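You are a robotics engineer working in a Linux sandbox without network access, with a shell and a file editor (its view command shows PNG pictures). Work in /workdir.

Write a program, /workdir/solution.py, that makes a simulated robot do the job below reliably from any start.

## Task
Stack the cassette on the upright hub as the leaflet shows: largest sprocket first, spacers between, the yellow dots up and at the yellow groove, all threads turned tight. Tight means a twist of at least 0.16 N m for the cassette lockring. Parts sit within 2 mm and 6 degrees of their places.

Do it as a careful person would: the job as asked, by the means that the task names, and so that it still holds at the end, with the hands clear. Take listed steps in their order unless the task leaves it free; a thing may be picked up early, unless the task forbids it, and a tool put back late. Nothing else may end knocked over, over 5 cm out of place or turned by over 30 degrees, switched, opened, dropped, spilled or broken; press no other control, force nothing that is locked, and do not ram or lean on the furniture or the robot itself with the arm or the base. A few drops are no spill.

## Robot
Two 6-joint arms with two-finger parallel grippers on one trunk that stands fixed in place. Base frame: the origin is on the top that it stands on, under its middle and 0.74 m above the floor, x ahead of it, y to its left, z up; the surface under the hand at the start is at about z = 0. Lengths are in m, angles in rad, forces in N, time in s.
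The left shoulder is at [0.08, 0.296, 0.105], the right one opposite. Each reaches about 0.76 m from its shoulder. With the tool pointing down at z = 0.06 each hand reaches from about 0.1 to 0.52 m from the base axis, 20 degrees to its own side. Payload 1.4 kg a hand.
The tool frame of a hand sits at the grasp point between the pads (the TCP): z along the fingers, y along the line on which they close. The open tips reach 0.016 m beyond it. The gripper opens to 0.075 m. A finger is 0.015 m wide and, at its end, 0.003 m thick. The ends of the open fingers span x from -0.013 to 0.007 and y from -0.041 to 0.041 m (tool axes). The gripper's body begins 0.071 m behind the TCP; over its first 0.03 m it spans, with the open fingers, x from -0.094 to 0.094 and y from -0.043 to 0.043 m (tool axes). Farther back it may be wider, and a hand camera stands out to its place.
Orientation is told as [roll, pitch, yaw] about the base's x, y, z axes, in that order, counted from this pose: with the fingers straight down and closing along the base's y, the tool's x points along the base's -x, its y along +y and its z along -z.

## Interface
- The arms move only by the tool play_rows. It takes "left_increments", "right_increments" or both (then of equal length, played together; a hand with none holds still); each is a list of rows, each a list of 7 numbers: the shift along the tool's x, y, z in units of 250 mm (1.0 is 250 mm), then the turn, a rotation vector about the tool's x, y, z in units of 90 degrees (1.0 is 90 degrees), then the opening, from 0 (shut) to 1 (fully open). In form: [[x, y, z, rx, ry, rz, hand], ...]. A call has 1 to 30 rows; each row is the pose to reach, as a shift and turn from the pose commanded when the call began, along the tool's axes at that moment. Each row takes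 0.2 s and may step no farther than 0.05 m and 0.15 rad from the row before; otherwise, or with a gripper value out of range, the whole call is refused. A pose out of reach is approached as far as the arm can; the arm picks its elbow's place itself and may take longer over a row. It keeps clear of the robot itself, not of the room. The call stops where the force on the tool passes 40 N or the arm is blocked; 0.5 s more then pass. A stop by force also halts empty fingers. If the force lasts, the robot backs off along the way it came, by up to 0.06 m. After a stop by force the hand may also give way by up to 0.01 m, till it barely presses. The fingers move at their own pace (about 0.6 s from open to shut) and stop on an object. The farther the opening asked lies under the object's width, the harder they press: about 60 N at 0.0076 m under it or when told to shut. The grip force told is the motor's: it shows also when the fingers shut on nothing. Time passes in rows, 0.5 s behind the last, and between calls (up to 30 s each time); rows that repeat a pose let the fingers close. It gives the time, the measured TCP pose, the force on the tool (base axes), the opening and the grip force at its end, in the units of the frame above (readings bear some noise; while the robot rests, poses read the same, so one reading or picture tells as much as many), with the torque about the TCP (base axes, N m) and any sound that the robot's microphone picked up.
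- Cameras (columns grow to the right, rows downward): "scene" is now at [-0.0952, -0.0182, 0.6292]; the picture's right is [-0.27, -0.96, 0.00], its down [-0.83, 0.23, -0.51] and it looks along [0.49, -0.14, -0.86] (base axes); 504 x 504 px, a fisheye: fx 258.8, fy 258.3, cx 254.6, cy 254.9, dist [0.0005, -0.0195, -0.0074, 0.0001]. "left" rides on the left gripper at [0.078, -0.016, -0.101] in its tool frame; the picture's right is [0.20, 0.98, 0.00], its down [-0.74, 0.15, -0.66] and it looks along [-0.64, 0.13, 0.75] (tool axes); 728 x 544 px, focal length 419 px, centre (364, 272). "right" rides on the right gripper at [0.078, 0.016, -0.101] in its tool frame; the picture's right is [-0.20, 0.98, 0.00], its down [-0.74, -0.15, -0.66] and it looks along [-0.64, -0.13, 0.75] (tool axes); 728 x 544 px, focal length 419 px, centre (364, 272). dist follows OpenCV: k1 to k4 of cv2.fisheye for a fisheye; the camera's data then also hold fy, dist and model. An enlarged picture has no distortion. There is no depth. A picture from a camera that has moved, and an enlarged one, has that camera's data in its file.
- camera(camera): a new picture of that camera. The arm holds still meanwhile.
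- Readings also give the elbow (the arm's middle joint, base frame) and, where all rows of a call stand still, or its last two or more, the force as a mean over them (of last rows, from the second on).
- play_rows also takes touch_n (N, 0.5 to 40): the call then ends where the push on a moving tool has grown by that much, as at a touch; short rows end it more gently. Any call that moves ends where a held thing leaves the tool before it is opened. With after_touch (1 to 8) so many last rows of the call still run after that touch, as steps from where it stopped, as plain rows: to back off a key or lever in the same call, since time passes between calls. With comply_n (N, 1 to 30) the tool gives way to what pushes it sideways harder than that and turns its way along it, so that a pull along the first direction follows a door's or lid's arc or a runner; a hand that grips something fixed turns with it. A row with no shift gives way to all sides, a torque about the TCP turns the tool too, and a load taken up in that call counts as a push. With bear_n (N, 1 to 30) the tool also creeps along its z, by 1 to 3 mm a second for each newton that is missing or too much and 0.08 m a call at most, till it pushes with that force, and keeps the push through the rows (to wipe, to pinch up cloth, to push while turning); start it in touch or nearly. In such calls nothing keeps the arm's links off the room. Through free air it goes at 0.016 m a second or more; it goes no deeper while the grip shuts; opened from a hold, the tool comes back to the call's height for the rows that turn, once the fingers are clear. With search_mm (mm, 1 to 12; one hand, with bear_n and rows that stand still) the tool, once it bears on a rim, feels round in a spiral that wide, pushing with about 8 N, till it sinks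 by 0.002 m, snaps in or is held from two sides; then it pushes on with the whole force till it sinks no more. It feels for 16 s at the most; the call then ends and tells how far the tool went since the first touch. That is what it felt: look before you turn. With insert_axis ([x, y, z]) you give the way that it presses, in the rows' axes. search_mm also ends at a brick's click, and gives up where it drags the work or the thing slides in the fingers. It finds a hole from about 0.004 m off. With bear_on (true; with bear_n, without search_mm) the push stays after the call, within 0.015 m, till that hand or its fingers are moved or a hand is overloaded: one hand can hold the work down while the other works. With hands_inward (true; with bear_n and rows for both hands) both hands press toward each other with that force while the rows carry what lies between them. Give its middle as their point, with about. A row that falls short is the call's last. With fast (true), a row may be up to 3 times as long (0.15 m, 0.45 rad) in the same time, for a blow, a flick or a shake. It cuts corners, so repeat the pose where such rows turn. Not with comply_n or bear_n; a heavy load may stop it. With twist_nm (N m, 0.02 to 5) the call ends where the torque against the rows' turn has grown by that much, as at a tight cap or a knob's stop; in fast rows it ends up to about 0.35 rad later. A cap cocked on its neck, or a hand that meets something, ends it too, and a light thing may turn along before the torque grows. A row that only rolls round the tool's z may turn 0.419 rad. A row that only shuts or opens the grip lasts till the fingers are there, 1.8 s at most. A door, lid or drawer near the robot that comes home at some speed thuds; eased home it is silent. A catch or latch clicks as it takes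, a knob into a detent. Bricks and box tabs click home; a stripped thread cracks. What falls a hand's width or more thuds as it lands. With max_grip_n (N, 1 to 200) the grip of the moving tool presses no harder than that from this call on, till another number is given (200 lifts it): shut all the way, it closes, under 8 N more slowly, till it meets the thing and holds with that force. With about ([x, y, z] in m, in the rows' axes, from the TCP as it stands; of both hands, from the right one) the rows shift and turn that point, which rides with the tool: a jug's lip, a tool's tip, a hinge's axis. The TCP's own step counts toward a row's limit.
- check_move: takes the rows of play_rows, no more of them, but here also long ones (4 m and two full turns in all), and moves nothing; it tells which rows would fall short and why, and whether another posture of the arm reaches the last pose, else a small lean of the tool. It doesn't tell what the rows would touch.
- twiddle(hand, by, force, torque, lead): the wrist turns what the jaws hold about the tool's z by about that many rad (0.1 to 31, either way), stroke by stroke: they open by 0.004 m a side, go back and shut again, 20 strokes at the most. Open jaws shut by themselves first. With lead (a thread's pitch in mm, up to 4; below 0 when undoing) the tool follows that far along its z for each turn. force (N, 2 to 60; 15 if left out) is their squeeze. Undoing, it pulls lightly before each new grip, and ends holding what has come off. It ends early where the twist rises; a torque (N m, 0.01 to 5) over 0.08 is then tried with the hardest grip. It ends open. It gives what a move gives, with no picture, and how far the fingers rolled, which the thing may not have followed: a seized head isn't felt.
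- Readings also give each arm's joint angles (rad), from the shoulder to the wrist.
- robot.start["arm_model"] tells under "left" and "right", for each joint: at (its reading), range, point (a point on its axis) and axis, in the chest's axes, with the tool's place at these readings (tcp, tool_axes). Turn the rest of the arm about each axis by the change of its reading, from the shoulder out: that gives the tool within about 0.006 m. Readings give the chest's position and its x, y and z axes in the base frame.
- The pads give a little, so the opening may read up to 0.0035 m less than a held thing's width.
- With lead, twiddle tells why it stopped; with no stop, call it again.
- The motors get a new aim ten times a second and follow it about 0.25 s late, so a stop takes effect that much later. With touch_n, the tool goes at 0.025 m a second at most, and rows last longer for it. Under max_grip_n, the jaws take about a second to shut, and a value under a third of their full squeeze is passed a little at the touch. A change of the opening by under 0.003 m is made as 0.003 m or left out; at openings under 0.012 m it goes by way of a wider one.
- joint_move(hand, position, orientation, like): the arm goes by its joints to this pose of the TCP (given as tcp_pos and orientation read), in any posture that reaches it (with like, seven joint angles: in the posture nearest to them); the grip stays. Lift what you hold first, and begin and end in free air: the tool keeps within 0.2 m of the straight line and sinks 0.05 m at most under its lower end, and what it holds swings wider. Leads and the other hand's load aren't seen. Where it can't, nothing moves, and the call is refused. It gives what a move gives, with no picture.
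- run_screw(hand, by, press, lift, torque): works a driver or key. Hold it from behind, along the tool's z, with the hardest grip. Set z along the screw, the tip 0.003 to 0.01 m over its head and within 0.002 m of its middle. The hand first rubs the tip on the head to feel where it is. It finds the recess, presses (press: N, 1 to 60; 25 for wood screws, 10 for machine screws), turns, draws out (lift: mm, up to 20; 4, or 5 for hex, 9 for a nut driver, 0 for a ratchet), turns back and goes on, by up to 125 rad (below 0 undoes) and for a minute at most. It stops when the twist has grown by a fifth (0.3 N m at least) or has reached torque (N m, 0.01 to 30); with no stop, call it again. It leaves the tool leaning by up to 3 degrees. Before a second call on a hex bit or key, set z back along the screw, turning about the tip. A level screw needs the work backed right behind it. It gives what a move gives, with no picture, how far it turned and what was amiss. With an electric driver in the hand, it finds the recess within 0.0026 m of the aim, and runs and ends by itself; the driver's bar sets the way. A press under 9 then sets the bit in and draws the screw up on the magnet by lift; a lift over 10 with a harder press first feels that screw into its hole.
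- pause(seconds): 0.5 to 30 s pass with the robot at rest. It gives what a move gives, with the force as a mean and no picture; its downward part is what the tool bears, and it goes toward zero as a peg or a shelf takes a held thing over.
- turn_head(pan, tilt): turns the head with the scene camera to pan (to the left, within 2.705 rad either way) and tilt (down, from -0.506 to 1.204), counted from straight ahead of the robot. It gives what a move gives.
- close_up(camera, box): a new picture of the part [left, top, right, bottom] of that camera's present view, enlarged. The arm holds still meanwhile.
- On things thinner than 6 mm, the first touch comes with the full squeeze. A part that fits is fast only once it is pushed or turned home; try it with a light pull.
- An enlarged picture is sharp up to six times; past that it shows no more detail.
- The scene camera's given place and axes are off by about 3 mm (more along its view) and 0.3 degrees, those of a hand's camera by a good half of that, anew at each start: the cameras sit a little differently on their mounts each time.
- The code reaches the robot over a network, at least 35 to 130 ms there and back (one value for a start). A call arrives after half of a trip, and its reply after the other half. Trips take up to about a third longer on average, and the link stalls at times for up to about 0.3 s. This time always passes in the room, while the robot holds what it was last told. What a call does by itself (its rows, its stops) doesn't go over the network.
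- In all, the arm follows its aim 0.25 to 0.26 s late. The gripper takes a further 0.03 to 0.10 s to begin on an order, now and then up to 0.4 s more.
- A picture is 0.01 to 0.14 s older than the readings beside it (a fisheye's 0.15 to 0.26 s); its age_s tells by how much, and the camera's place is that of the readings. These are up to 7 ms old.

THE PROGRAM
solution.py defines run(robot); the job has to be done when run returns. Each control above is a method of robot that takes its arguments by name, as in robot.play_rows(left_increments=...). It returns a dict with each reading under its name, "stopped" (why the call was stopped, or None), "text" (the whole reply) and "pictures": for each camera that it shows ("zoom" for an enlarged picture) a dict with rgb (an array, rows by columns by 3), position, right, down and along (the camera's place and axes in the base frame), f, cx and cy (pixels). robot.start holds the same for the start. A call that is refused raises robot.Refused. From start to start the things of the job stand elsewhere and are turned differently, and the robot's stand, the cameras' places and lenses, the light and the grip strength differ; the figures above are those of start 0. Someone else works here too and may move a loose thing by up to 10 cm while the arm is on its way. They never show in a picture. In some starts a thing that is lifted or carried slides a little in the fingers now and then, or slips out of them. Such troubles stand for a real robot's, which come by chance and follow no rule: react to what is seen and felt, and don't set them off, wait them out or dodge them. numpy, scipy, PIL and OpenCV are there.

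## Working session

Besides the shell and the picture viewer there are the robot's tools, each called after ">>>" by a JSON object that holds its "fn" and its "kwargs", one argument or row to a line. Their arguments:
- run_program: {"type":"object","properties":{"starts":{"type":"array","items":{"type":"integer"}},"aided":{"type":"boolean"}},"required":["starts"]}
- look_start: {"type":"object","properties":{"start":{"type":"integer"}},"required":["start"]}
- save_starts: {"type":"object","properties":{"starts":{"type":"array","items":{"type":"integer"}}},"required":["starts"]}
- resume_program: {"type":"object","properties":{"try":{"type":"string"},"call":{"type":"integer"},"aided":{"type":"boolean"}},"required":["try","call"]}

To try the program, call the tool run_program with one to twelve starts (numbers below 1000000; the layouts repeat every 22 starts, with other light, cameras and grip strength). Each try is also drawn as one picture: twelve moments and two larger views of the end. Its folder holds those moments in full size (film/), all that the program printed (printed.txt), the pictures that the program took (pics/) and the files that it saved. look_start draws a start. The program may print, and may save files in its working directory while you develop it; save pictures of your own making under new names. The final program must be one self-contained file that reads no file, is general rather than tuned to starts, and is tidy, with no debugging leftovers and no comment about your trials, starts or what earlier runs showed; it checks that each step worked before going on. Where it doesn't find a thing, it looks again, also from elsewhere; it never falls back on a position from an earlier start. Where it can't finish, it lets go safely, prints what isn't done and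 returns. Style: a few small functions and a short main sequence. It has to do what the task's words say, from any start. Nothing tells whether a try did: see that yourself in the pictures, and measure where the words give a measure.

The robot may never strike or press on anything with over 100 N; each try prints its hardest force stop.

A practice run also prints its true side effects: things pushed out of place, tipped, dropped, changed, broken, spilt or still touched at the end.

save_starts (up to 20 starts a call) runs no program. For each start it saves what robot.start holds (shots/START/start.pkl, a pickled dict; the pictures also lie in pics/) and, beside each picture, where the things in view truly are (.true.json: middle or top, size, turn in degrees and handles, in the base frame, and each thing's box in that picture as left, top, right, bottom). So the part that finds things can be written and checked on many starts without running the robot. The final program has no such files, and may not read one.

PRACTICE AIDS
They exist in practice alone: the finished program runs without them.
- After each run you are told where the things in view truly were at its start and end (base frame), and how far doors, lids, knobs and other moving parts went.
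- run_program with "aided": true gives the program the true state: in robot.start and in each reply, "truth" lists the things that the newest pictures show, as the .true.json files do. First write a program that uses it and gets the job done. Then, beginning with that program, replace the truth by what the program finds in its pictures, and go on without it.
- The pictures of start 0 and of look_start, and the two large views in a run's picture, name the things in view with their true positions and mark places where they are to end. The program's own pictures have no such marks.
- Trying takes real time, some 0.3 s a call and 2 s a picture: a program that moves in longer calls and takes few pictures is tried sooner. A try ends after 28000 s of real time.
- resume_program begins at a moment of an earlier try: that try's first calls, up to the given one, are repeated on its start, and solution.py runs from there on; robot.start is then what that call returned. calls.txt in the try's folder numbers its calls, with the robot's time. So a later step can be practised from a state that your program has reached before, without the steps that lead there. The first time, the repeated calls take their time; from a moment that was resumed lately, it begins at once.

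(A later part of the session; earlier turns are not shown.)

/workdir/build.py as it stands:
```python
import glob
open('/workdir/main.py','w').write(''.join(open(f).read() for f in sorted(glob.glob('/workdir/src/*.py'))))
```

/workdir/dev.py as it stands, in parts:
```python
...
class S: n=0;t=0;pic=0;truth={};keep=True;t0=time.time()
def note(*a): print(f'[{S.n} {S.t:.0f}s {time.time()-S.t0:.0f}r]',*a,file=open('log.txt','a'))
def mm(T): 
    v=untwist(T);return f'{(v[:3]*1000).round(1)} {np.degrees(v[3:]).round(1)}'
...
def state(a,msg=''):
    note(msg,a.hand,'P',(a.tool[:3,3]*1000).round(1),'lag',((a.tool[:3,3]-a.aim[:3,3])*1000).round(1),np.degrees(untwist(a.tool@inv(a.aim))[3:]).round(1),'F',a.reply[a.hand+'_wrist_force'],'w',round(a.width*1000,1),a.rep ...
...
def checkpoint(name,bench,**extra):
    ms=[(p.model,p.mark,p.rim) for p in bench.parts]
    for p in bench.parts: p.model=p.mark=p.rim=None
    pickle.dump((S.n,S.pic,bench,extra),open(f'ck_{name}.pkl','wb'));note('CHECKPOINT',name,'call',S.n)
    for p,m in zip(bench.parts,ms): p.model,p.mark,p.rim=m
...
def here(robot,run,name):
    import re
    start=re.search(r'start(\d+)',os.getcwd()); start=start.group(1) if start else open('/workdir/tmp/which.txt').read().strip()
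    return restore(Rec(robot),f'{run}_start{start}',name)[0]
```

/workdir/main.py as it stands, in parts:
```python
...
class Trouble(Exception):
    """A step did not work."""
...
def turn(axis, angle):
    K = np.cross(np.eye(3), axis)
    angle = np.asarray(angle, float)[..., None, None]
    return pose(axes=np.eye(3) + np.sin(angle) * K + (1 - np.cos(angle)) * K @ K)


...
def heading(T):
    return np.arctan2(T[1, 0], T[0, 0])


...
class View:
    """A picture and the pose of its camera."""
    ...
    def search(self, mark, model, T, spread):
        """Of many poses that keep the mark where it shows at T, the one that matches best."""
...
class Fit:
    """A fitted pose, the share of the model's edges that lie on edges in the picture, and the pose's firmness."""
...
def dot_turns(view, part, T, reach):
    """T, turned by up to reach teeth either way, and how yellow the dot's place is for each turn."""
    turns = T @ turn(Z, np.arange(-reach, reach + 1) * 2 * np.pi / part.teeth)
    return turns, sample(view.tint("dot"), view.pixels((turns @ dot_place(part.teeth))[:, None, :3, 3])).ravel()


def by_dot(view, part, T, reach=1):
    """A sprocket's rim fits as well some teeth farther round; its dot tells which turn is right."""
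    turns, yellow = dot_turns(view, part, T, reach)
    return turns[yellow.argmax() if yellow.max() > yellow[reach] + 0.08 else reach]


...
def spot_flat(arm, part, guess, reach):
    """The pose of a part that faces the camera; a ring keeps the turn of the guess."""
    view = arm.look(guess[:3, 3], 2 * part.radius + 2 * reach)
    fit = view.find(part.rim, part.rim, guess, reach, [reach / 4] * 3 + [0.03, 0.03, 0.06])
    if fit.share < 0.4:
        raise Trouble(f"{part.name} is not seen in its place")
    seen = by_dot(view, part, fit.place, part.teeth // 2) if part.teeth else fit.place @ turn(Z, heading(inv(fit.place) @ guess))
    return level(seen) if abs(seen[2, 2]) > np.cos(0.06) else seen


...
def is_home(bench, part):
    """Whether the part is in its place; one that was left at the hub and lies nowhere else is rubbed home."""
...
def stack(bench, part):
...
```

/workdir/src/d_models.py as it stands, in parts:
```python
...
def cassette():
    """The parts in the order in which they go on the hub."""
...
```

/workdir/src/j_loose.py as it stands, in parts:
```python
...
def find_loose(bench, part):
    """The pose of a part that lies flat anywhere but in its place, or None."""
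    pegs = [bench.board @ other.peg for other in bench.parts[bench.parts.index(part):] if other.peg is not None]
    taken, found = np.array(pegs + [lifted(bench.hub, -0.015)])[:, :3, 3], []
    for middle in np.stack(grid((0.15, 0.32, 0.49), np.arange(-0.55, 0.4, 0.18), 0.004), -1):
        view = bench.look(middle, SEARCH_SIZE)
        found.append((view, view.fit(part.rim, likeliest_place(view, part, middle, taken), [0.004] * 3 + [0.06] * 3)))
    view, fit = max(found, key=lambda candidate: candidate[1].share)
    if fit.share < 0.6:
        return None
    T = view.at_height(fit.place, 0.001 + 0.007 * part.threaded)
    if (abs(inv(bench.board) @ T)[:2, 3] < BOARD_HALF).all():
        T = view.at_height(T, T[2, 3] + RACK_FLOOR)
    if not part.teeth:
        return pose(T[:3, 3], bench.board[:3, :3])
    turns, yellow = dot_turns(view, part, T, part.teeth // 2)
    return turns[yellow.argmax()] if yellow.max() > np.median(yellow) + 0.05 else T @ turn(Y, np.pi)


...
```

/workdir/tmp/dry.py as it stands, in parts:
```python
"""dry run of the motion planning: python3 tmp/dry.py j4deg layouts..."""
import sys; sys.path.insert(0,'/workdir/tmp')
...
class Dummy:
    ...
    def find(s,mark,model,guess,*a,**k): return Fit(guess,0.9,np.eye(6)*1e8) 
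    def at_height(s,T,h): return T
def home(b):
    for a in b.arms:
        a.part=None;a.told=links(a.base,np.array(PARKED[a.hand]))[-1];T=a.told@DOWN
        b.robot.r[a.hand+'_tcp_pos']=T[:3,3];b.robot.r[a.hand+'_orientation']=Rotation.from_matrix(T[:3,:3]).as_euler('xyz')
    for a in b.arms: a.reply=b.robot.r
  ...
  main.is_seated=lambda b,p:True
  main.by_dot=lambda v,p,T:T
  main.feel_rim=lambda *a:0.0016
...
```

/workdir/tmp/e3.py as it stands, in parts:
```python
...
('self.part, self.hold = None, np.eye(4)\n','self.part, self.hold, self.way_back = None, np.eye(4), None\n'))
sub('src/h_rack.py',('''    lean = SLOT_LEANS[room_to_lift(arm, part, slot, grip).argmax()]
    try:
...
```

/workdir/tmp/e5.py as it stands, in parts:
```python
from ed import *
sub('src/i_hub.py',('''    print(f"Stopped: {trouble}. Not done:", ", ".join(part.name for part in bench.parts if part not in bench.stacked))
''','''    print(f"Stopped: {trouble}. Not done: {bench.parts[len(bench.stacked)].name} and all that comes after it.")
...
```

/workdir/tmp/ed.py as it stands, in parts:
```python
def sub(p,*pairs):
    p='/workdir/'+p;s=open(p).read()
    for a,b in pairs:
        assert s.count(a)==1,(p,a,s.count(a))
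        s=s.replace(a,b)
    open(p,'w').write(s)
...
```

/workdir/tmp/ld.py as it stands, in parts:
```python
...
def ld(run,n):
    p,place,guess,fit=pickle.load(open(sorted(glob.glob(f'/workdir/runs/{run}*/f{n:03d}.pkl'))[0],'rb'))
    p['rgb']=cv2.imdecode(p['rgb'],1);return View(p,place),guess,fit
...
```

```bash
cd /workdir && cat tmp/ld.py tmp/ed.py tmp/sum.sh; sed -n 1,60p tmp/p6.py; ls runs/045_start245 | grep spot_flat | head -30; nproc; free -m
```

```text
import sys; sys.path.insert(0,'/workdir')
import pickle,glob,cv2,numpy as np
from main import *
import dev
View.fit=dev._fit;View.find=dev._find
from dev import overlay,mm
def ld(run,n):
    p,place,guess,fit=pickle.load(open(sorted(glob.glob(f'/workdir/runs/{run}*/f{n:03d}.pkl'))[0],'rb'))
    p['rgb']=cv2.imdecode(p['rgb'],1);return View(p,place),guess,fit
def rect(v,T,half=0.08,n=700,z=0):
    s=np.linspace(-half,half,n);g=np.stack(np.meshgrid(-s,-s,z,indexing='ij'),-1)[:,:,0]
    px=v.pixels(apply(T,g)).astype(np.float32)
    return cv2.remap(v.picture['rgb'][...,::-1].copy(),px[...,0],px[...,1],cv2.INTER_CUBIC)
def sub(p,*pairs):
    p='/workdir/'+p;s=open(p).read()
    for a,b in pairs:
        assert s.count(a)==1,(p,a,s.count(a))
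        s=s.replace(a,b)
    open(p,'w').write(s)
def between(p,a,b,new):
    p='/workdir/'+p;s=open(p).read();i=s.index(a);j=s.index(b,i) if b else len(s)
    open(p,'w').write(s[:i]+new+s[j:])
for r in /workdir/runs/$1*; do echo == $(basename $r) $(grep -c STACKED $r/log.txt) stacked; grep -h "STACKED" $r/log.txt | python3 -c "
import sys,re
o=[]
for l in sys.stdin:
    v=re.findall(r'\[([^\]]*)\]',l)
    if len(v)<3: o.append('None');continue
    p=list(map(float,v[1].split()));a=list(map(float,v[2].split()));o.append(f'{p[2]:.1f}/{(a[0]**2+a[1]**2)**.5:.0f}')
print(' '.join(o))"; grep -h "TROUBLE\|mem\|!!\|??" $r/log.txt | cut -c1-160; done
import sys; sys.path.insert(0,'/workdir/tmp')
from s2 import *
def setup(s):
    b=Bench(Fake(s));B,R,h=truths(s);b.board,b.rack,b.hub=B,R,pose([*h[:2],HUB_HEIGHT])@turn(Z,np.pi)
    v=View(pickle.load(open(f'shots/{s}/start.pkl','rb'))['pictures']['scene'])
    class C:
        def gap(s,balls): return np.full(balls.shape[:-2],1.0)
    b.clutter=C();return b
if __name__=='__main__':
  for s in range(22):
    b=setup(s);out=[];t=time.time()
    for part in b.parts:
        if part.peg is not None:
            try:
                arm,grip,T=plan_edge_grip(b,part);peg=b.board@part.peg
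                r=min(least_room(arm,[peg@grip,lifted(peg,.03)@grip],wide_enough(part),'board'),least_room(arm,[lifted(b.hub,h)@T@grip for h in (.03,part.seat)],wide_enough(part),'hub'))
                out.append(f'{arm.hand[0]}{round(np.degrees(np.arccos(-grip[2,2])))}/{round(r*1000)}')
            except Trouble: out.append('XXX')
        else: b.racked.remove(part)
        b.stacked.append(part)
    print(s,' '.join(out),round(time.time()-t,1))
f017_spot_flat.jpg
f027_spot_flat.jpg
f037_spot_flat.jpg
f046_spot_flat.jpg
f055_spot_flat.jpg
f064_spot_flat.jpg
f073_spot_flat.jpg
f077_spot_flat.jpg
f081_spot_flat.jpg
f085_spot_flat.jpg
f089_spot_flat.jpg
f093_spot_flat.jpg
f097_spot_flat.jpg
f100_spot_flat.jpg
f101_spot_flat.jpg
f102_spot_flat.jpg
f103_spot_flat.jpg
f104_spot_flat.jpg
f105_spot_flat.jpg
f106_spot_flat.jpg
f107_spot_flat.jpg
f108_spot_flat.jpg
f109_spot_flat.jpg
f110_spot_flat.jpg
f111_spot_flat.jpg
f112_spot_flat.jpg
2
               total        used        free      shared  buff/cache   available
Mem:            3984         357        3491          13         380        3627
Swap:              0           0           0
```

```bash
cd /workdir && ls runs/045_start245/*.pkl | wc -l; ls runs/04[1-9]_*/f0{17,77}.pkl runs/05*/f*.pkl 2>/dev/null | head; grep -h "spot_flat\|^.*plan " runs/045_start245/log.txt | grep -v "plan [0-9]" | head -30 | cut -c1-170
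```

```text
133
runs/041_start110/f017.pkl
runs/041_start110/f077.pkl
runs/041_start111/f017.pkl
runs/041_start111/f077.pkl
runs/041_start115/f017.pkl
runs/041_start115/f077.pkl
runs/041_start119/f017.pkl
runs/041_start119/f077.pkl
runs/041_start123/f017.pkl
runs/041_start123/f077.pkl
[73 172s 186r] plan spacer 1 right lean 25 head 30 turn -150 0.7
[75 180s 194r] f017 spot_flat share 0.98 off [ 6.  -0.1 -1.7] [ 0.2  0.1 -0. ] at [ 312.7 -200.8   25.5]
[141 322s 378r] plan spacer 2 right lean 25 head 10 turn -130 0.8
[143 330s 385r] f027 spot_flat share 0.98 off [ 1.3 -1.   0.2] [ 0.1  0.2 -0. ] at [ 311.5 -273.8   25.6]
[205 463s 591r] plan spacer 3 right lean 25 head 0 turn -120 0.8
[207 470s 596r] f037 spot_flat share 0.97 off [ 1.3 -0.6 -0.3] [0.  0.1 0. ] at [ 310.2 -346.4   25.3]
[258 584s 757r] plan spacer 4 right lean 25 head -20 turn -100 0.8
[260 590s 761r] f046 spot_flat share 0.96 off [ 0.8 -0.8  0.1] [-0.1  0.1  0. ] at [ 308.4 -419.1   25.4]
[313 704s 932r] plan spacer 5 right lean 40 head 0 turn -120 0.7
[315 712s 939r] f055 spot_flat share 0.98 off [-3.4  2.9  0.9] [ 0.  -0.1  0. ] at [ 383.9 -166.7   26.4]
[363 815s 1080r] plan spacer 6 right lean 35 head 0 turn -120 0.6
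[365 823s 1086r] f064 spot_flat share 0.98 off [ 1.2 -0.6 -0.3] [-0.  -0.1  0. ] at [ 382.5 -239.3   26.1]
[414 925s 1217r] plan spacer 7 right lean 40 head 0 turn -120 0.6
[416 932s 1222r] f073 spot_flat share 0.98 off [ 1.5 -0.3  0.3] [-0.1 -0.1  0. ] at [ 381.6 -311.6   26.3]
[436 967s 1273r] plan the 14 tooth sprocket right lean 30 head -90 turn 0 0.1
[438 975s 1278r] f077 spot_flat share 0.57 off [ 4.9  0.1 -0.5] [-0.6 -0.2  1.1] at [ 229.4 -174.3   23.7]
[458 1010s 1345r] plan spacer 8 right lean 35 head 10 turn -130 0.6
[460 1018s 1349r] f081 spot_flat share 0.98 off [5.7 0.1 0. ] [-0.1 -0.1 -0. ] at [ 379.9 -383.6   25.9]
[488 1064s 1433r] plan the 12 tooth sprocket right lean 25 head -120 turn 0 0.1
[490 1070s 1437r] f085 spot_flat share 0.57 off [ 3.7  0.4 -0.6] [-0.4 -0.2  1.1] at [ 228.2 -264.7   23.1]
[516 1110s 1498r] plan spacer 9 right lean 30 head 30 turn -150 0.7
[518 1117s 1502r] f089 spot_flat share 0.99 off [4.6 1.3 0.5] [-0.  -0.3 -0. ] at [ 378.3 -454.8   25.8]
[544 1162s 1668r] plan the 11 tooth sprocket right lean 25 head -139 turn 0 0.0
[546 1167s 1672r] f093 spot_flat share 0.6 off [ 2.   1.3 -0.6] [-0.1 -0.3  1. ] at [ 227.9 -349.8   23. ]
[570 1204s 1718r] plan the lockring right lean 25 head -50 turn -20 0.9
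[572 1210s 1722r] f097 spot_flat share 0.9 off [ 0.3 -3.2  0.4] [-0.2  0.2 -2.6] at [ 225.1 -437.9   26.3]
[597 1253s 1758r] f100 spot_flat share 0.64 off [ 1.4 -0.7  0. ] [-0.9 -0.4 -1.1] at [253.8 -36.7 169.2]
[608 1274s 1777r] f101 spot_flat share 0.65 off [-0.  -0.3 -0.7] [-1.  -0.4 -1.6] at [253.8 -36.3 168.5]
[622 1298s 1798r] f102 spot_flat share 0.68 off [ 0.3  0.3 -0.1] [-1.  -0.4 -1.2] at [253.6 -36.6 168.4]
[632 1319s 1815r] f103 spot_flat share 0.68 off [-0.3 -0.1 -0.2] [-1.  -0.3 -1. ] at [253.9 -36.5 168.2]
```

```bash
cd /workdir && cat > tmp/t_flat.py <<'E'
from ld import *
import re,glob,time
parts={p.name:p for p in cassette()}
class A:
    def look(s,*a): return s.v
a=A();rows=[]
for d in sorted(glob.glob('/workdir/runs/04[15]_start*')):
    name=None
    for l in open(d+'/log.txt'):
        m=re.search(r'\] plan (the .*?|spacer \d) (left|right)',l)
        if m: name=m.group(1)
        m=re.search(r'f(\d+) spot_flat share ([\d.]+)',l)
        if m and name and 'tooth' in name:
            v,g,f=ld(d.split('/')[-1],int(m.group(1)));a.v=v;p=parts[name]
            sh=[];_f=View.find
            def find(s,*x,**k):
                r=_f(s,*x,**k);sh.append(r.share);return r
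            View.find=find
            try: T=spot_flat(a,p,g,0.022);print(d[-8:],p.teeth,m.group(2),round(sh[0],2),mm(inv(f)@T),np.sort(dot_turns(v,p,T,p.teeth//2)[1])[-3:].round(2))
            except Trouble as e: print(d[-8:],p.teeth,m.group(2),sh,e)
            View.find=_f
E
cd tmp && python3 t_flat.py
```

```text
start110 14 0.66 0.67 [-0.  -0.1 -0.1] [0.8 0.3 0. ] [0.   0.01 0.23]
start110 12 0.56 0.56 [ 0.1 -0.1  0.1] [-0.9  0.5  0. ] [-0.    0.    0.24]
start110 11 0.64 0.66 [1.  0.7 0.5] [0.2 0.6 0.2] [0.01 0.01 0.21]
start111 14 0.67 0.69 [-0.1 -0.  -0.1] [-0.  -0.1  0.1] [0.01 0.01 0.27]
start111 12 0.59 0.64 [-0.1  0.  -0.2] [-0.4  0.1 -0. ] [0.01 0.01 0.25]
start111 11 0.6 0.63 [1.2 0.4 0.8] [-0.2  0.4  0.4] [0.01 0.02 0.26]
start115 14 0.65 0.64 [-0.2  0.1 -0.2] [-0.4 -0.1 -0. ] [0.02 0.02 0.25]
start115 12 0.58 0.57 [-0.3 -0.3 -0.5] [ 0.5  0.6 -0.1] [0.03 0.03 0.23]
start115 11 0.6 0.58 [1.  0.4 0.4] [0.1 0.5 0.2] [0.04 0.04 0.24]
start119 14 0.61 0.6 [ 0.1 -0.1  0. ] [-0.7  0.5 -0.1] [0.01 0.01 0.25]
start119 12 0.57 0.57 [-0.   0.  -0.1] [-1.1  0.9  0.2] [0.01 0.01 0.24]
start119 11 0.64 0.52 [ 1.8 -1.2  1.1] [-1.   0.8 -0.4] [0.01 0.01 0.13]
start123 14 0.62 0.64 [0.1 0.1 0.1] [0.3 0.4 0.1] [0.02 0.02 0.25]
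start123 14 0.63 0.65 [0.2 0.2 0.1] [0.2 0.7 0.1] [0.02 0.02 0.25]
start126 14 0.67 0.66 [-0.3  0.4 -0.5] [-0.9 -0.2 -0. ] [0.02 0.02 0.22]
start126 12 0.64 0.64 [-0.1  0.2 -0.2] [-1.3 -0.2  0.1] [0.03 0.03 0.2 ]
start126 11 0.63 0.7 [ 0.5 -0.6  0.3] [-1.   0.2 -0.1] [0.02 0.03 0.22]
start128 14 0.63 0.63 [-0.1 -0.  -0.2] [0.5 0.4 0.1] [0.03 0.03 0.26]
start128 14 0.65 0.67 [-0.1 -0.  -0.2] [0.4 0.5 0. ] [0.03 0.03 0.26]
start128 14 0.64 0.66 [-0.1 -0.  -0.2] [0.4 0.4 0.1] [0.03 0.03 0.26]
start128 14 0.62 0.67 [-0.   0.  -0.1] [0.4 0.4 0.1] [0.03 0.03 0.26]
start245 14 0.57 0.6 [ 0.  0. -0.] [0.6 0.2 0. ] [0.02 0.02 0.24]
start245 12 0.57 0.57 [ 0.  -0.  -0.1] [0.4 0.2 0. ] [0.02 0.02 0.25]
start245 11 0.6 0.58 [1.2 0.9 0.9] [0.1 0.3 0.4] [0.02 0.02 0.24]
start246 14 0.63 0.65 [-0.   0.  -0.1] [-0.   0.4  0.1] [0.03 0.03 0.26]
start246 12 0.55 0.63 [-0.1  0.  -0.2] [-0.5  1.   0. ] [0.03 0.03 0.25]
start246 11 0.6 0.61 [1.1 0.2 0.6] [-0.9  1.3 -0. ] [0.03 0.03 0.19]
start248 14 0.63 0.63 [0.1 0.  0. ] [ 0.4 -0.1  0.1] [0.02 0.02 0.23]
start248 12 0.59 0.6 [-0.1 -0.1 -0.2] [0.1 0.2 0. ] [0.02 0.02 0.25]
start248 11 0.62 0.58 [0.8 0.6 0.3] [-0.1  0.2  0.3] [0.02 0.02 0.22]
start250 14 0.59 0.65 [0.  0.1 0.1] [0.7 0.  0.1] [0.02 0.02 0.24]
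start250 12 0.54 0.55 [ 0.1  0.1 -0. ] [ 0.4  0.2 -0. ] [0.02 0.02 0.25]
start250 11 0.59 0.62 [0.4 0.3 0.2] [-0.5  0.2 -0. ] [0.02 0.02 0.25]
start252 14 0.63 0.65 [-0.1 -0.3 -0.3] [0.3 0.1 0.1] [-0.01 -0.01  0.22]
start252 12 0.59 0.6 [0.2 0.  0. ] [-0.4  0.1 -0. ] [-0.   -0.    0.26]
start252 11 0.58 0.67 [0.4 0.  0.1] [-0.7  0.5  0.1] [-0.   -0.    0.24]
start256 14 0.62 0.64 [-0.1  0.  -0.1] [-0.4  0.7  0. ] [0.02 0.02 0.24]
start256 12 0.6 0.62 [-0.2 -0.3 -0.4] [-0.3  0.6 -0.1] [0.02 0.02 0.25]
start256 11 0.62 0.7 [0.5 0.4 0.2] [-0.9  0.7  0.2] [0.02 0.02 0.24]
start257 14 0.59 0.64 [0. 0. 0.] [0.7 0.3 0. ] [0.03 0.03 0.26]
start257 12 0.55 0.56 [ 0.1  0.  -0. ] [0.1 0.3 0. ] [0.03 0.03 0.24]
start257 11 0.59 0.58 [1.3 1.  0.8] [-0.5  0.5  0.4] [0.03 0.03 0.19]
start260 14 0.66 0.69 [-0.   0.  -0.1] [0.4 0.2 0.1] [0.03 0.03 0.26]
start260 12 0.61 0.59 [ 0.2 -0.  -0. ] [-0.8  0.3  0. ] [0.03 0.03 0.25]
start260 11 0.57 0.62 [0.8 0.1 0.2] [-0.9  0.6  0. ] [0.03 0.03 0.23]
start262 14 0.61 0.61 [ 0. -0. -0.] [-1.2  0.8 -0.1] [0.02 0.02 0.25]
```

```bash
cd /workdir && python3 - <<'E'
import sys; sys.path.insert(0,'tmp')
from ed import *
sub('src/i_hub.py',('''    view = arm.look(guess[:3, 3], 2 * part.radius + 2 * reach)
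    fit = view.find(part.rim, part.rim, guess, reach, [reach / 4] * 3 + [0.03, 0.03, 0.06])
    if fit.share < 0.4:
        raise Trouble(f"{part.name} is not seen in its place")
    seen = by_dot(view, part, fit.place, part.teeth // 2) if part.teeth else fit.place @ turn(Z, heading(inv(fit.place) @ guess))
''','''    view, spread = arm.look(guess[:3, 3], 2 * part.radius + 2 * reach), [reach / 4] * 3 + [0.03, 0.03, 0.06]
    fit = view.find(part.rim, part.rim, guess, reach, spread)
    if fit.share < 0.4:
        raise Trouble(f"{part.name} is not seen in its place")
    if part.teeth:
        seen = view.fit(part.model, by_dot(view, part, fit.place, part.teeth // 2), spread).place
    else:
        seen = fit.place @ turn(Z, heading(inv(fit.place) @ guess))
'''))
sub('src/j_loose.py',('fit.share < 0.6:','fit.share < 0.65:'))
E
python3 build.py; cd tmp && python3 t_flat.py | awk '$2==11'
```

```text
start110 11 0.64 0.66 [1.  0.7 0.5] [0.2 0.6 0.2] [0.01 0.01 0.21]
start111 11 0.6 0.63 [1.2 0.4 0.8] [-0.2  0.4  0.4] [0.01 0.02 0.26]
start115 11 0.6 0.58 [1.  0.4 0.4] [0.1 0.5 0.2] [0.04 0.04 0.24]
start119 11 0.64 0.52 [ 1.8 -1.2  1.1] [-1.   0.8 -0.4] [0.01 0.01 0.13]
start126 11 0.63 0.7 [ 0.5 -0.6  0.3] [-1.   0.2 -0.1] [0.02 0.03 0.22]
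start245 11 0.6 0.58 [1.2 0.9 0.9] [0.1 0.3 0.4] [0.02 0.02 0.24]
start246 11 0.6 0.61 [1.1 0.2 0.6] [-0.9  1.3 -0. ] [0.03 0.03 0.19]
start248 11 0.62 0.58 [0.8 0.6 0.3] [-0.1  0.2  0.3] [0.02 0.02 0.22]
start250 11 0.59 0.62 [0.4 0.3 0.2] [-0.5  0.2 -0. ] [0.02 0.02 0.25]
start252 11 0.58 0.67 [0.4 0.  0.1] [-0.7  0.5  0.1] [-0.   -0.    0.24]
start256 11 0.62 0.7 [0.5 0.4 0.2] [-0.9  0.7  0.2] [0.02 0.02 0.24]
start257 11 0.59 0.58 [1.3 1.  0.8] [-0.5  0.5  0.4] [0.03 0.03 0.19]
start260 11 0.57 0.62 [0.8 0.1 0.2] [-0.9  0.6  0. ] [0.03 0.03 0.23]Traceback (most recent call last):
  File "<stdin>", line 3, in <module>
  File "/workdir/tmp/ed.py", line 4, in sub
    assert s.count(a)==1,(p,a,s.count(a))
           ^^^^^^^^^^^^^
AssertionError: ('/workdir/src/i_hub.py', '    view = arm.look(guess[:3, 3], 2 * part.radius + 2 * reach)\n    fit = view.find(part.rim, part.rim, guess, reach, [reach / 4] * 3 + [0.03, 0.03, 0.06])\n    if fit.share < 0.4:\n        raise Trouble(f"{part.name} is not seen in its place")\n    seen = by_dot(view, part, fit.place, part.teeth // 2) if part.teeth else fit.place @ turn(Z, heading(inv(fit.place) @ guess))\n', 0)
```

```bash
cd /workdir && grep -ln "def spot_flat" src/*.py && python3 - <<'E'
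import sys; sys.path.insert(0,'tmp')
from ed import *
sub('src/h_rack.py',('''    view = arm.look(guess[:3, 3], 2 * part.radius + 2 * reach)
    fit = view.find(part.rim, part.rim, guess, reach, [reach / 4] * 3 + [0.03, 0.03, 0.06])
    if fit.share < 0.4:
        raise Trouble(f"{part.name} is not seen in its place")
    seen = by_dot(view, part, fit.place, part.teeth // 2) if part.teeth else fit.place @ turn(Z, heading(inv(fit.place) @ guess))
''','''    view, spread = arm.look(guess[:3, 3], 2 * part.radius + 2 * reach), [reach / 4] * 3 + [0.03, 0.03, 0.06]
    fit = view.find(part.rim, part.rim, guess, reach, spread)
    if fit.share < 0.4:
        raise Trouble(f"{part.name} is not seen in its place")
    if part.teeth:
        seen = view.fit(part.model, by_dot(view, part, fit.place, part.teeth // 2), spread).place
    else:
        seen = fit.place @ turn(Z, heading(inv(fit.place) @ guess))
'''))
sub('src/j_loose.py',('fit.share < 0.6:','fit.share < 0.65:'))
E
python3 build.py; cd tmp && python3 t_flat.py | awk '$2==11'
```

```text
src/h_rack.py
start110 11 0.64 0.66 [0. 0. 0.] [0.2 0.6 0.1] [0.01 0.01 0.24]
start111 11 0.6 0.63 [0.5 0.1 0.4] [-0.2  0.4  0.2] [0.01 0.02 0.26]
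start115 11 0.6 0.58 [0. 0. 0.] [0.1 0.5 0.4] [0.04 0.04 0.25]
start119 11 0.64 0.52 [ 0. -0.  0.] [-1.   0.8 -0. ] [0.01 0.01 0.25]
start126 11 0.63 0.7 [-0.  0. -0.] [-1.   0.2 -0. ] [0.03 0.03 0.22]
start245 11 0.6 0.58 [-0. -0. -0.] [0.1 0.3 0.1] [0.02 0.02 0.26]
start246 11 0.6 0.61 [ 0. -0.  0.] [-0.9  1.3 -0. ] [0.03 0.03 0.24]
start248 11 0.62 0.58 [-0.1 -0.1 -0.1] [-0.1  0.2 -0. ] [0.02 0.02 0.25]
start250 11 0.59 0.62 [-0. -0. -0.] [-0.5  0.2 -0. ] [0.02 0.02 0.25]
start252 11 0.58 0.67 [-0. -0. -0.] [-0.7  0.5 -0. ] [-0.   -0.    0.25]
start256 11 0.62 0.7 [-0. -0. -0.] [-0.9  0.7 -0. ] [0.02 0.02 0.25]
start257 11 0.59 0.58 [-0. -0. -0.] [-0.5  0.5 -0. ] [0.03 0.03 0.26]
start260 11 0.57 0.62 [-0. -0. -0.] [-0.9  0.6 -0. ] [0.03 0.03 0.24]
```

```bash
cd /workdir && python3 - <<'E'
import sys; sys.path.insert(0,'tmp')
from ed import *
sub('tmp/dry.py',("    def at_height(s,T,h): return T\n","    def at_height(s,T,h): return T\n    def fit(s,model,T,*a): return Fit(T,0.9,np.eye(6)*1e8)\n"),
("main.by_dot=lambda v,p,T:T","main.by_dot=lambda v,p,T,*a:T\n  main.find_loose=lambda *a:None\n  _ho=main.hand_over\n  main.hand_over=lambda *a:(out.append('@'),_ho(*a))[1]"),
("def home(b):","def home(b):\n    for a in b.arms: a.barred=[]"))
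E
cat fake.py | head -40; (python3 tmp/dry.py -1 0 2 4 6 8 10 12 14 16 18 20 > tmp/dry_a.txt 2>&1 &) ; timeout 560 python3 tmp/dry.py -1 1 3 5 7 9 11 13 15 17 19 21 > tmp/dry_b.txt 2>&1; cat tmp/dry_a.txt tmp/dry_b.txt | cut -c1-250
```

```text
import sys; sys.path.insert(0,'/workdir')
from main import *
import pickle,time
np.set_printoptions(precision=3,suppress=True,linewidth=200)
class Fake:
    def __init__(s,n):
        s.start=pickle.load(open(f'/workdir/shots/{n}/start.pkl','rb'));s.r=dict(s.start);s.rows=0
    def camera(s,camera):
        p=s.start['pictures'].get(camera)
        return dict(s.r,pictures={camera:p})
    def play_rows(s,**kw):
        for h in ('left','right'):
            if h+'_increments' in kw:
                rows=np.array(kw[h+'_increments']);s.rows+=len(rows)
                T0=pose(s.r[h+'_tcp_pos'],Rotation.from_euler('xyz',s.r[h+'_orientation']).as_matrix())@DOWN
                Ts=np.concatenate([T0[None],T0@twist(rows[:,:6]*ROW_UNITS)]);st=untwist(inv(Ts[:-1])@Ts[1:])
                assert norm(st[:,:3],axis=1).max()<0.05 and norm(st[:,3:],axis=1).max()<0.15
                T=Ts[-1]@DOWN;s.r=dict(s.r);s.r[h+'_tcp_pos']=T[:3,3];s.r[h+'_orientation']=Rotation.from_matrix(T[:3,:3]).as_euler('xyz');s.r[h+'_gripper_width']=rows[-1,6]*0.075;s.r['stopped']=None
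        return s.r
0  l r l r l r l r l r l r l r r r l r r lock r 90 lean30 rows 3537 58s
2  ~r r l r l r l r l r l r l r l r r r r lock r 80 lean25 rows 3631 64s
4  ~~~~~r r ~l r ~l r lH r l r l r l r r r r r r lock r 100 lean25 rows 3744 44s
6  ~l r ~l r l r l r l r l r l r r r r r r lock r 110 lean25 rows 3506 38s
8  ~l r ~l r l r l r l r l r l r r r r r r lock r 110 lean25 rows 3582 39s
10  ~l r ~l r ~l r l r ~l r ~l r l r r r r r r lock r 100 lean25 rows 3580 37s
12  l r l r l r l r l r l r l r r r r r r lock r 110 lean25 rows 3427 35s
14  ~l r ~l r l r l r l r l r l r r r r r r lock r 110 lean25 rows 3566 39s
16  r r r r r r r r ~~l r ~~l r ~~l r r r r r r lock r 100 lean25 rows 3647 50s
18  ~r r ~l r ~l r ~l r ~l r ~l r ~l r r r r r r lock r 100 lean25 rows 3770 43s
20  ~r r ~l r l r l r ~l r l r l r l r l r r lock r 100 lean30 rows 3768 39s
1  ~r r ~r r ~~l r ~l r ~l r ~l r ~l r r r r r r lock r 100 lean25 rows 3923 54s
3  l r ~l r ~l r l r l r l r l r r r r r r lock r 100 lean25 rows 3613 43s
5  ~l r ~l r l r l r l r l r l r r r r r r lock r 110 lean25 rows 3553 39s
7  ~l r ~l r ~l r ~l r ~l r ~l r ~l r r r r r r lock r 100 lean25 rows 3786 48s
9  l l l l l r l r l r l r l r l r l r l lock r 70 lean35 rows 3731 59s
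11  l r ~l r ~l r ~l r ~l r l r l r r r r r r lock r 100 lean25 rows 3651 41s
13  ~~~~r r l r l r l r l r l r l r l r r r r lock r 110 lean25 rows 3645 42s
15  ~r r ~~r r ~r r ~l r ~l r ~l r ~l r r r r r r lock r 100 lean25 rows 4048 46s
17  ~l r ~l r l r l r l r l r ~l r r r r r r lock r 100 lean30 rows 3647 40s
19  ~l r ~l r l r l r l r l r l r r r r r r lock r 110 lean25 rows 3523 37s
21  ~l r ~l r ~l r l r ~l r ~l r r r l r r r r lock r 110 lean25 rows 3732 40s
```

```bash
cd /workdir && sed -n 34,42p runs/045_start254/calls.txt | cut -c1-200; tail -12 runs/045_start254/log.txt | cut -c1-200; cat > solution.py <<'E'
import sys; sys.path.insert(0,'/workdir')
from dev import *
def run(robot):
    b=here(robot,'045','end');S.n=37
    for a in b.arms:
        a.reply=robot.start;a.told=a.reading;a.barred=[];a.part=None;a.opening=min(a.width+0.02,0.075)
        state(a)
    part=b.parts[0];b.racked=[p for p in b.racked if p is not part]
    S.verbose=True
    try:
        note('home',is_home(b,part));checkpoint('a',b)
        stack(b,part)
    except Trouble as e:
        note('TROUBLE',e);checkpoint('end',b)
E
echo 254 > tmp/which.txt
```

```text
34 81.6 s play_rows
35 83.2 s play_rows
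36 83.9 s play_rows
37 87.5 s play_rows
38 92.8 s play_rows
39 99.2 s play_rows
40 99.3 s close_up
41 101.0 s play_rows
42 101.0 s close_up
[29 73s 70r] plan 36 left from -10 tip 65 side 1 turn 0 rolled 0.8 0.2
[34 82s 79r] pinch_racked left P [341.7 124.9 125.9] lag [-0.1  0.9 -0. ] [0.  0.1 0.1] F [0.1, 0.5, 0.4] w 1.0 54.7
[36 84s 84r] lift_from_slot left P [329.2 131.3 145.4] lag [-0.6  1.9 -3.2] [0.5 0.6 0.2] F [2.8, -2.0, 0.6] w 1.0 55.2
[37 88s 90r]   !! play_rows stopped in row 11 (left hand): the held thing left the tool; the commanded pose is now the measured one []
[37 88s 90r]   ?? trouble ('the left arm was held up',) ['follow', 'travel', 'put_on_pinched', 'stack']
[40 99s 101r] f012 find_hub_again share 0.91 off [-2.1 -1.2 -2.5] [-0.4  0.1 -0.3] at [312.2 -81.6 159.5]
[42 101s 105r] f013 seen_pinch share 0.15 off [-2.9 -8.7 -0.6] [ 4.1  1.8 -1.8] at [313.1 -75.4 181.7]
[43 101s 107r] f014 seen_pinch share 0.11 off [ -6.3 -10.2   4.5] [ 0.2 -3.3  3. ] at [316.5 -73.8 186.8]
[43 101s 107r]   ?? trouble ('the 36 tooth sprocket is not seen in the hand',) ['seen_pinch', 'put_on_pinched', 'stack']
[43 101s 107r] TROUBLE the 36 tooth sprocket is not seen in the hand ['stack', 'put_on_pinched', 'seen_pinch']
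[43 101s 107r] CHECKPOINT end call 43
[52 127s 122r] mem 212 cpu 15.309809207
```

>>> {"fn": "resume_program", "kwargs": {
  "try": "045_start254",
  "call": 37
}}

```text
start 254: the program ran to its end; ended at 283 s after 197 calls; force stops 0; side effects: none; picture: runs/052_start254/film.png
truly, at the start (base frame, m): thirty six tooth sprocket middle [0.316, 0.075, 0.086], turned 64.0 degrees; sprocket spacer middle [0.416, -0.262, 0.027], turned -109.0 degrees; thirty two tooth sprocket middle [0.282, 0.092, 0.078], turned 64.0 degrees; sprocket spacer middle [0.392, -0.33, 0.027], turned -109.0 degrees; twenty eight tooth sprocket middle [0.247, 0.109, 0.07], turned 64.0 degrees; sprocket spacer middle [0.368, -0.398, 0.027], turned -109.0 degrees; twenty four tooth sprocket middle [0.213, 0.125, 0.062], turned 64.0 degrees; sprocket spacer middle [0.344, -0.466, 0.027], turned -109.0 degrees; twenty one tooth sprocket middle [0.178, 0.142, 0.056], turned 64.0 degrees; eighteen tooth sprocket middle [0.144, 0.159, 0.05], turned 64.0 degrees; sprocket spacer middle [0.338, -0.273, 0.027], turned -109.0 degrees; sixteen tooth sprocket middle [0.11, 0.176, 0.046], turned 64.0 degrees; sprocket spacer middle [0.314, -0.341, 0.027], turned -109.0 degrees; fourteen tooth sprocket middle [0.269, -0.223, 0.025], turned -109.0 degrees; sprocket spacer middle [0.29, -0.409, 0.027], turned -109.0 degrees; twelve tooth sprocket middle [0.239, -0.308, 0.025], turned -109.0 degrees
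truly, at the end (base frame, m): thirty six tooth sprocket middle [0.445, 0.024, 0.001], turned -69.0 degrees; thirty two tooth sprocket middle [0.282, 0.092, 0.078], turned 64.0 degrees; twenty eight tooth sprocket middle [0.247, 0.109, 0.07], turned 64.0 degrees; twenty four tooth sprocket middle [0.213, 0.125, 0.062], turned 64.0 degrees; twenty one tooth sprocket middle [0.178, 0.142, 0.057], turned 64.0 degrees; eighteen tooth sprocket middle [0.144, 0.159, 0.051], turned 64.0 degrees; sixteen tooth sprocket middle [0.11, 0.176, 0.047], turned 64.0 degrees; fourteen tooth sprocket middle [0.269, -0.223, 0.025], turned -109.0 degrees; twelve tooth sprocket middle [0.239, -0.308, 0.025], turned -109.0 degrees; eleven tooth sprocket middle [0.211, -0.388, 0.026], turned -109.0 degrees; cassette lockring middle [0.183, -0.468, 0.025], turned -109.0 degrees; sprocket board middle [0.212, 0.126, 0.014], turned -116.0 degrees; red pedal body middle [0.425, 0.375, 0.06], turned -90.0 degrees; bronze sleeve middle [0.35, 0.375, 0.053], turned -90.0 degrees; dust cap middle [0.285, 0.345, 0.022], turned -90.0 degrees; right pedal board middle [0.33, 0.375, 0.021], turned -90.0 degrees
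```

```bash
cd /workdir && grep -v "   follow/\|   move/\|   play/\|   settle" runs/052_start254/log.txt | cut -c1-190 | head -70
```

```text
[37 0s 2r]  left P [404.8  66.9 189.4] lag [0. 0. 0.] [ 0. -0. -0.] F [-0.6, -0.8, 0.2] w 0.0 42.8
[37 0s 2r]  right P [-137.5 -751.2  350.5] lag [0. 0. 0.] [0. 0. 0.] F [0.5, 0.9, -0.8] w 75.1 0.0
[38 94s 5r]    travel/park left P [-19.5 681.5 429.2] lag [ 1.7 -0.8 -1.4] [-0.  -0.3 -0.1] F [0.3, -0.4, -0.8] w 20.1 0.0
[39 94s 7r] f015 find_loose share 0.28 off [-1.6  3.5  2.6] [ 1.4  1.3 -0.5] at [ 228.  -482.8    6.6]
[40 94s 9r] f016 find_loose share 0.25 off [-0.6  1.   0.3] [-0.1  1.8 -0.3] at [ 264.3 -361.     4.3]
[41 94s 10r] f017 find_loose share 0.33 off [-0.1  0.3  0.5] [-1.5  0.5 -0.3] at [ 269.9 -271.7    4.5]
[42 94s 11r] f018 find_loose share 0.23 off [-0.7 -0.3  1.6] [ 0.5  0.6 -0.3] at [249.3 148.6   5.6]
[43 94s 13r] f019 find_loose share 0.24 off [ 0.3  1.1 -1.4] [0.7 1.1 0.4] at [214.3 123.2   2.6]
[44 94s 14r] f020 find_loose share 0.23 off [ 0.2  0.5 -2.1] [-0.6  1.4 -0.3] at [207.2 257.5   1.9]
[45 94s 15r] f021 find_loose share 0.18 off [-0.1 -1.5 -2.6] [-1.1  0.1 -0. ] at [ 266.1 -384.5    1.4]
[46 94s 16r] f022 find_loose share 0.31 off [ 0.7 -0.1 -1.1] [-2.6  1.2 -1.2] at [ 270.7 -272.     2.9]
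[47 94s 17r] f023 find_loose share 0.3 off [0.2 0.5 0.2] [ 1.  -1.7  0.4] at [ 271.2 -270.5    4.2]
[48 94s 19r] f024 find_loose share 0.94 off [ 1.4 -0.  -1.8] [0.2 0.1 0.4] at [454.4  30.1   2.2]
[49 94s 20r] f025 find_loose share 0.77 off [ 1.9  0.2 -2.2] [0.2 0.  0.4] at [454.8  30.4   1.8]
[50 94s 21r] f026 find_loose share 0.26 off [0.6 0.6 1.3] [ 1.   2.1 -0.5] at [392.6 397.6   5.3]
[51 94s 23r] f027 find_loose share 0.21 off [-0.   0.1 -2.7] [2.9 0.  0.2] at [ 576.  -488.9    1.3]
[52 94s 24r] f028 find_loose share 0.34 off [ 1.8 -1.4 -2.1] [-0.2  0.1 -0.3] at [ 588.9 -363.3    1.9]
[53 94s 25r] f029 find_loose share 0.26 off [ 3.9 -1.  -2.8] [0.3 0.3 0.5] at [ 595.9 -246.     1.2]
[54 94s 26r] f030 find_loose share 0.92 off [ 0.7 -0.1 -1.4] [0.2 0.1 0.4] at [453.7  30.    2.6]
[55 94s 28r] f031 find_loose share 0.57 off [ 1.2 -0.1 -1.6] [0.2 0.1 0.4] at [454.2  30.1   2.4]
[56 94s 29r] f032 find_loose share 0.14 off [ 0.8 -0.3 -0.8] [0.8 0.6 0.5] at [568.9 392.8   3.2]
[56 94s 29r] loose [455.4  30.2   1. ] [  -0.1    0.3 -143.5]
[56 94s 29r] home False
[56 94s 29r] CHECKPOINT a call 56
[56 94s 29r] plan the 36 tooth sprocket left lean 8 head 130 turn 0 0.1
[58 107s 34r]    travel/grip_edges left P [468.4  76.1  45.8] lag [2.2 1.4 1.5] [ 0.1 -0.1 -0. ] F [-1.7, 0.9, 0.0] w 65.6 0.1
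[59 107s 35r] f033 spot_flat share 0.48 off [ 1.8  2.1 -0.9] [ 0.  -0.6 -1.6] at [455.2  27.5   0.1]
[59 107s 35r] f034 spot_flat share 0.49 off [ 0. -0.  0.] [-0.  0.  0.] at [455.2  27.4   0.1]
[60 110s 37r]    grip_edges/g left P [466.8  72.4  15.8] lag [-0.3  0.6  2.6] [-0.1  0.   0.1] F [1.5, -0.9, 2.5] w 65.6 0.0
[69 117s 43r]    grip/grip_edges left P [471.8  69.7  16.5] lag [ 2.4  1.5 17.3] [-0.7 -1.3  0.1] F [0.7, 0.9, 4.8] w 0.0 42.1
[70 118s 43r]   ?? trouble ('the fingers have missed the 36 tooth sprocket',) ['grip_edges', 'fetch_flat']
[71 119s 45r]    start_over/<lambda> left P [472.5  71.   17. ] lag [0.7 1.3 0.5] [-0.  -0.   0.1] F [-4.2, 2.8, 0.4] w 20.1 0.0
[72 121s 46r]    start_over/<lambda> left P [467.8  72.7  54.4] lag [ 2.   1.3 -1.6] [0.2 0.3 0.1] F [5.0, -3.2, 2.4] w 20.1 0.0
[73 122s 47r]    start_over/<lambda> right P [-137.5 -751.2  350.6] lag [-0.  -0.   0.1] [ 0.  0. -0.] F [-0.2, -1.0, 0.4] w 75.1 0.0
[74 123s 48r]    start_over/<lambda> right P [-122.1 -718.2  366.5] lag [-0.3 -0.4  0.7] [-0.2  0.1 -0. ] F [-1.3, -0.7, 0.6] w 75.1 0.1
[76 131s 53r]    travel/park left P [-20.8 682.6 431.2] lag [0.4 0.4 0.6] [-0.5 -0.1 -0.3] F [-0.7, -0.3, 0.9] w 20.1 0.0
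[77 135s 57r]    travel/park right P [-445.3 -720.5  464.5] lag [2.6 4.8 6.9] [-0.3  0.5 -0.2] F [-2.0, 0.0, 0.1] w 75.1 0.0
[81 138s 61r] f035 find_loose share 0.11 off [-0.6  0.5 -0.9] [-1.5  0.3  1. ] at [ 265.3 -381.5    3.1]
[82 138s 63r] f036 find_loose share 0.26 off [-0.7  1.2  0.6] [-0.2  1.8 -0.3] at [ 264.1 -360.9    4.6]
[83 138s 65r] f037 find_loose share 0.33 off [ 0.4  0.1 -0.4] [-1.9  0.6 -0.6] at [ 270.4 -271.9    3.6]
[84 138s 66r] f038 find_loose share 0.24 off [-0.5 -0.2  1.2] [ 0.3  0.6 -0.3] at [249.5 148.8   5.2]
[85 138s 68r] f039 find_loose share 0.25 off [ 0.6  1.3 -2.5] [1.1 0.5 0.4] at [214.6 123.3   1.5]
[86 138s 69r] f040 find_loose share 0.22 off [ 0.9  1.6 -0.3] [-2.   3.2  0. ] at [231.6 413.8   3.7]
[87 138s 70r] f041 find_loose share 0.28 off [ 0.6 -0.2 -1.2] [ 1.1 -1.   0.8] at [ 277.6 -463.2    2.8]
[88 138s 72r] f042 find_loose share 0.3 off [ 1.1 -0.3 -1.6] [-2.5  0.8 -1. ] at [ 271.1 -272.2    2.4]
[89 138s 73r] f043 find_loose share 0.31 off [ 0.4  0.2 -0.2] [ 0.8 -1.9  0.5] at [ 271.4 -270.7    3.8]
[90 138s 75r] f044 find_loose share 0.95 off [ 1.6  0.5 -1.8] [0.2 0.1 0.7] at [451.5  27.6   2.2]
[91 138s 76r] f045 find_loose share 0.76 off [ 1.6  0.7 -1.7] [0.2 0.1 0.7] at [451.6  27.8   2.3]
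[92 138s 77r] f046 find_loose share 0.18 off [-0.9 -0.3  0.6] [0.2 0.1 0.1] at [228.1 408.7   4.6]
[93 138s 79r] f047 find_loose share 0.22 off [-0.1  0.2 -2.6] [2.7 0.1 0.1] at [ 575.9 -488.8    1.4]
[94 138s 80r] f048 find_loose share 0.33 off [ 2.  -1.6 -2.4] [-0.1  0.1 -0.3] at [ 589.1 -363.5    1.6]
[95 138s 81r] f049 find_loose share 0.23 off [ 1.4 -0.9 -0.5] [0.8 1.5 0.2] at [ 584.5 -176.8    3.5]
[96 138s 83r] f050 find_loose share 0.93 off [ 0.9  0.4 -1.4] [ 0.2  0.1 -0.5] at [450.9  27.5   2.6]
[97 138s 84r] f051 find_loose share 0.56 off [ 0.5  0.5 -1.6] [ 0.2  0.1 -0.5] at [451.4  27.6   2.4]
[98 138s 85r] f052 find_loose share 0.16 off [ 0.6 -0.2 -0.8] [0.9 0.5 0.3] at [568.7 392.9   3.2]
[98 138s 85r] loose [452.6  27.7   1. ] [  -0.1    0.3 -145.6]
[98 138s 85r] plan the 36 tooth sprocket left lean 8 head 130 turn 0 0.1
[100 152s 91r]    travel/grip_edges left P [463.7  72.2  44.9] lag [-1.3  0.5  0.6] [-0.2 -0.1 -0.4] F [-0.4, 0.0, 0.5] w 66.0 0.1
[101 152s 93r] f053 spot_flat share 0.52 off [ 1.3  2.1 -1.3] [ 0.1 -0.5 -1.6] at [452.7  25.2  -0.3]
[101 152s 93r] f054 spot_flat share 0.54 off [0. 0. 0.] [-0.  0.  0.] at [452.7  25.2  -0.3]
[102 154s 94r]    grip_edges/g left P [466.4  70.2  15.9] lag [0.2 1.1 3. ] [-0.  -0.1  0.1] F [1.5, 0.1, 1.8] w 66.0 0.1
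[111 162s 99r]    grip/grip_edges left P [470.   63.6  16.4] lag [ 4.4 -0.5 20.5] [-1.1 -1.8  0. ] F [-0.5, 0.4, 6.3] w 0.0 42.2
[112 163s 100r]   ?? trouble ('the fingers have missed the 36 tooth sprocket',) ['grip_edges', 'fetch_flat']
[113 164s 101r]    start_over/<lambda> left P [470.6  65.8  17.3] lag [0.6 2.2 1. ] [ 0.4 -0.4  0.1] F [-0.9, 0.3, 0.5] w 20.1 0.1
[114 166s 102r]    start_over/<lambda> left P [464.   68.1  51. ] lag [ 0.1  2.3 -4.9] [0.7 0.2 0.1] F [0.7, 0.2, -0.7] w 20.1 0.0
[115 166s 103r]    start_over/<lambda> right P [-446.8 -721.6  460.6] lag [1.1 3.7 3. ] [-0.1  0.2 -0.1] F [-0.2, 0.4, 0.1] w 75.1 0.1
[116 168s 104r]    start_over/<lambda> right P [-430.7 -709.9  422.1] lag [-2.   0.  -3.9] [ 0.3 -0.2 -0.1] F [-4.6, -1.9, 0.1] w 75.1 0.1
[118 176s 109r]    travel/park left P [-20.6 683.8 430.5] lag [ 0.6  1.5 -0.1] [ 0.1 -0.1 -0.1] F [0.0, 0.9, -0.5] w 20.1 0.1
[122 178s 113r] f055 find_loose share 0.11 off [-0.7  0.6 -0.9] [-1.3  0.1  1.1] at [ 265.3 -381.5    3.1]
[123 178s 114r] f056 find_loose share 0.23 off [ 0.8  0.3 -1.2] [ 0.3  0.9 -0.8] at [ 210.8 -346.7    2.8]
```

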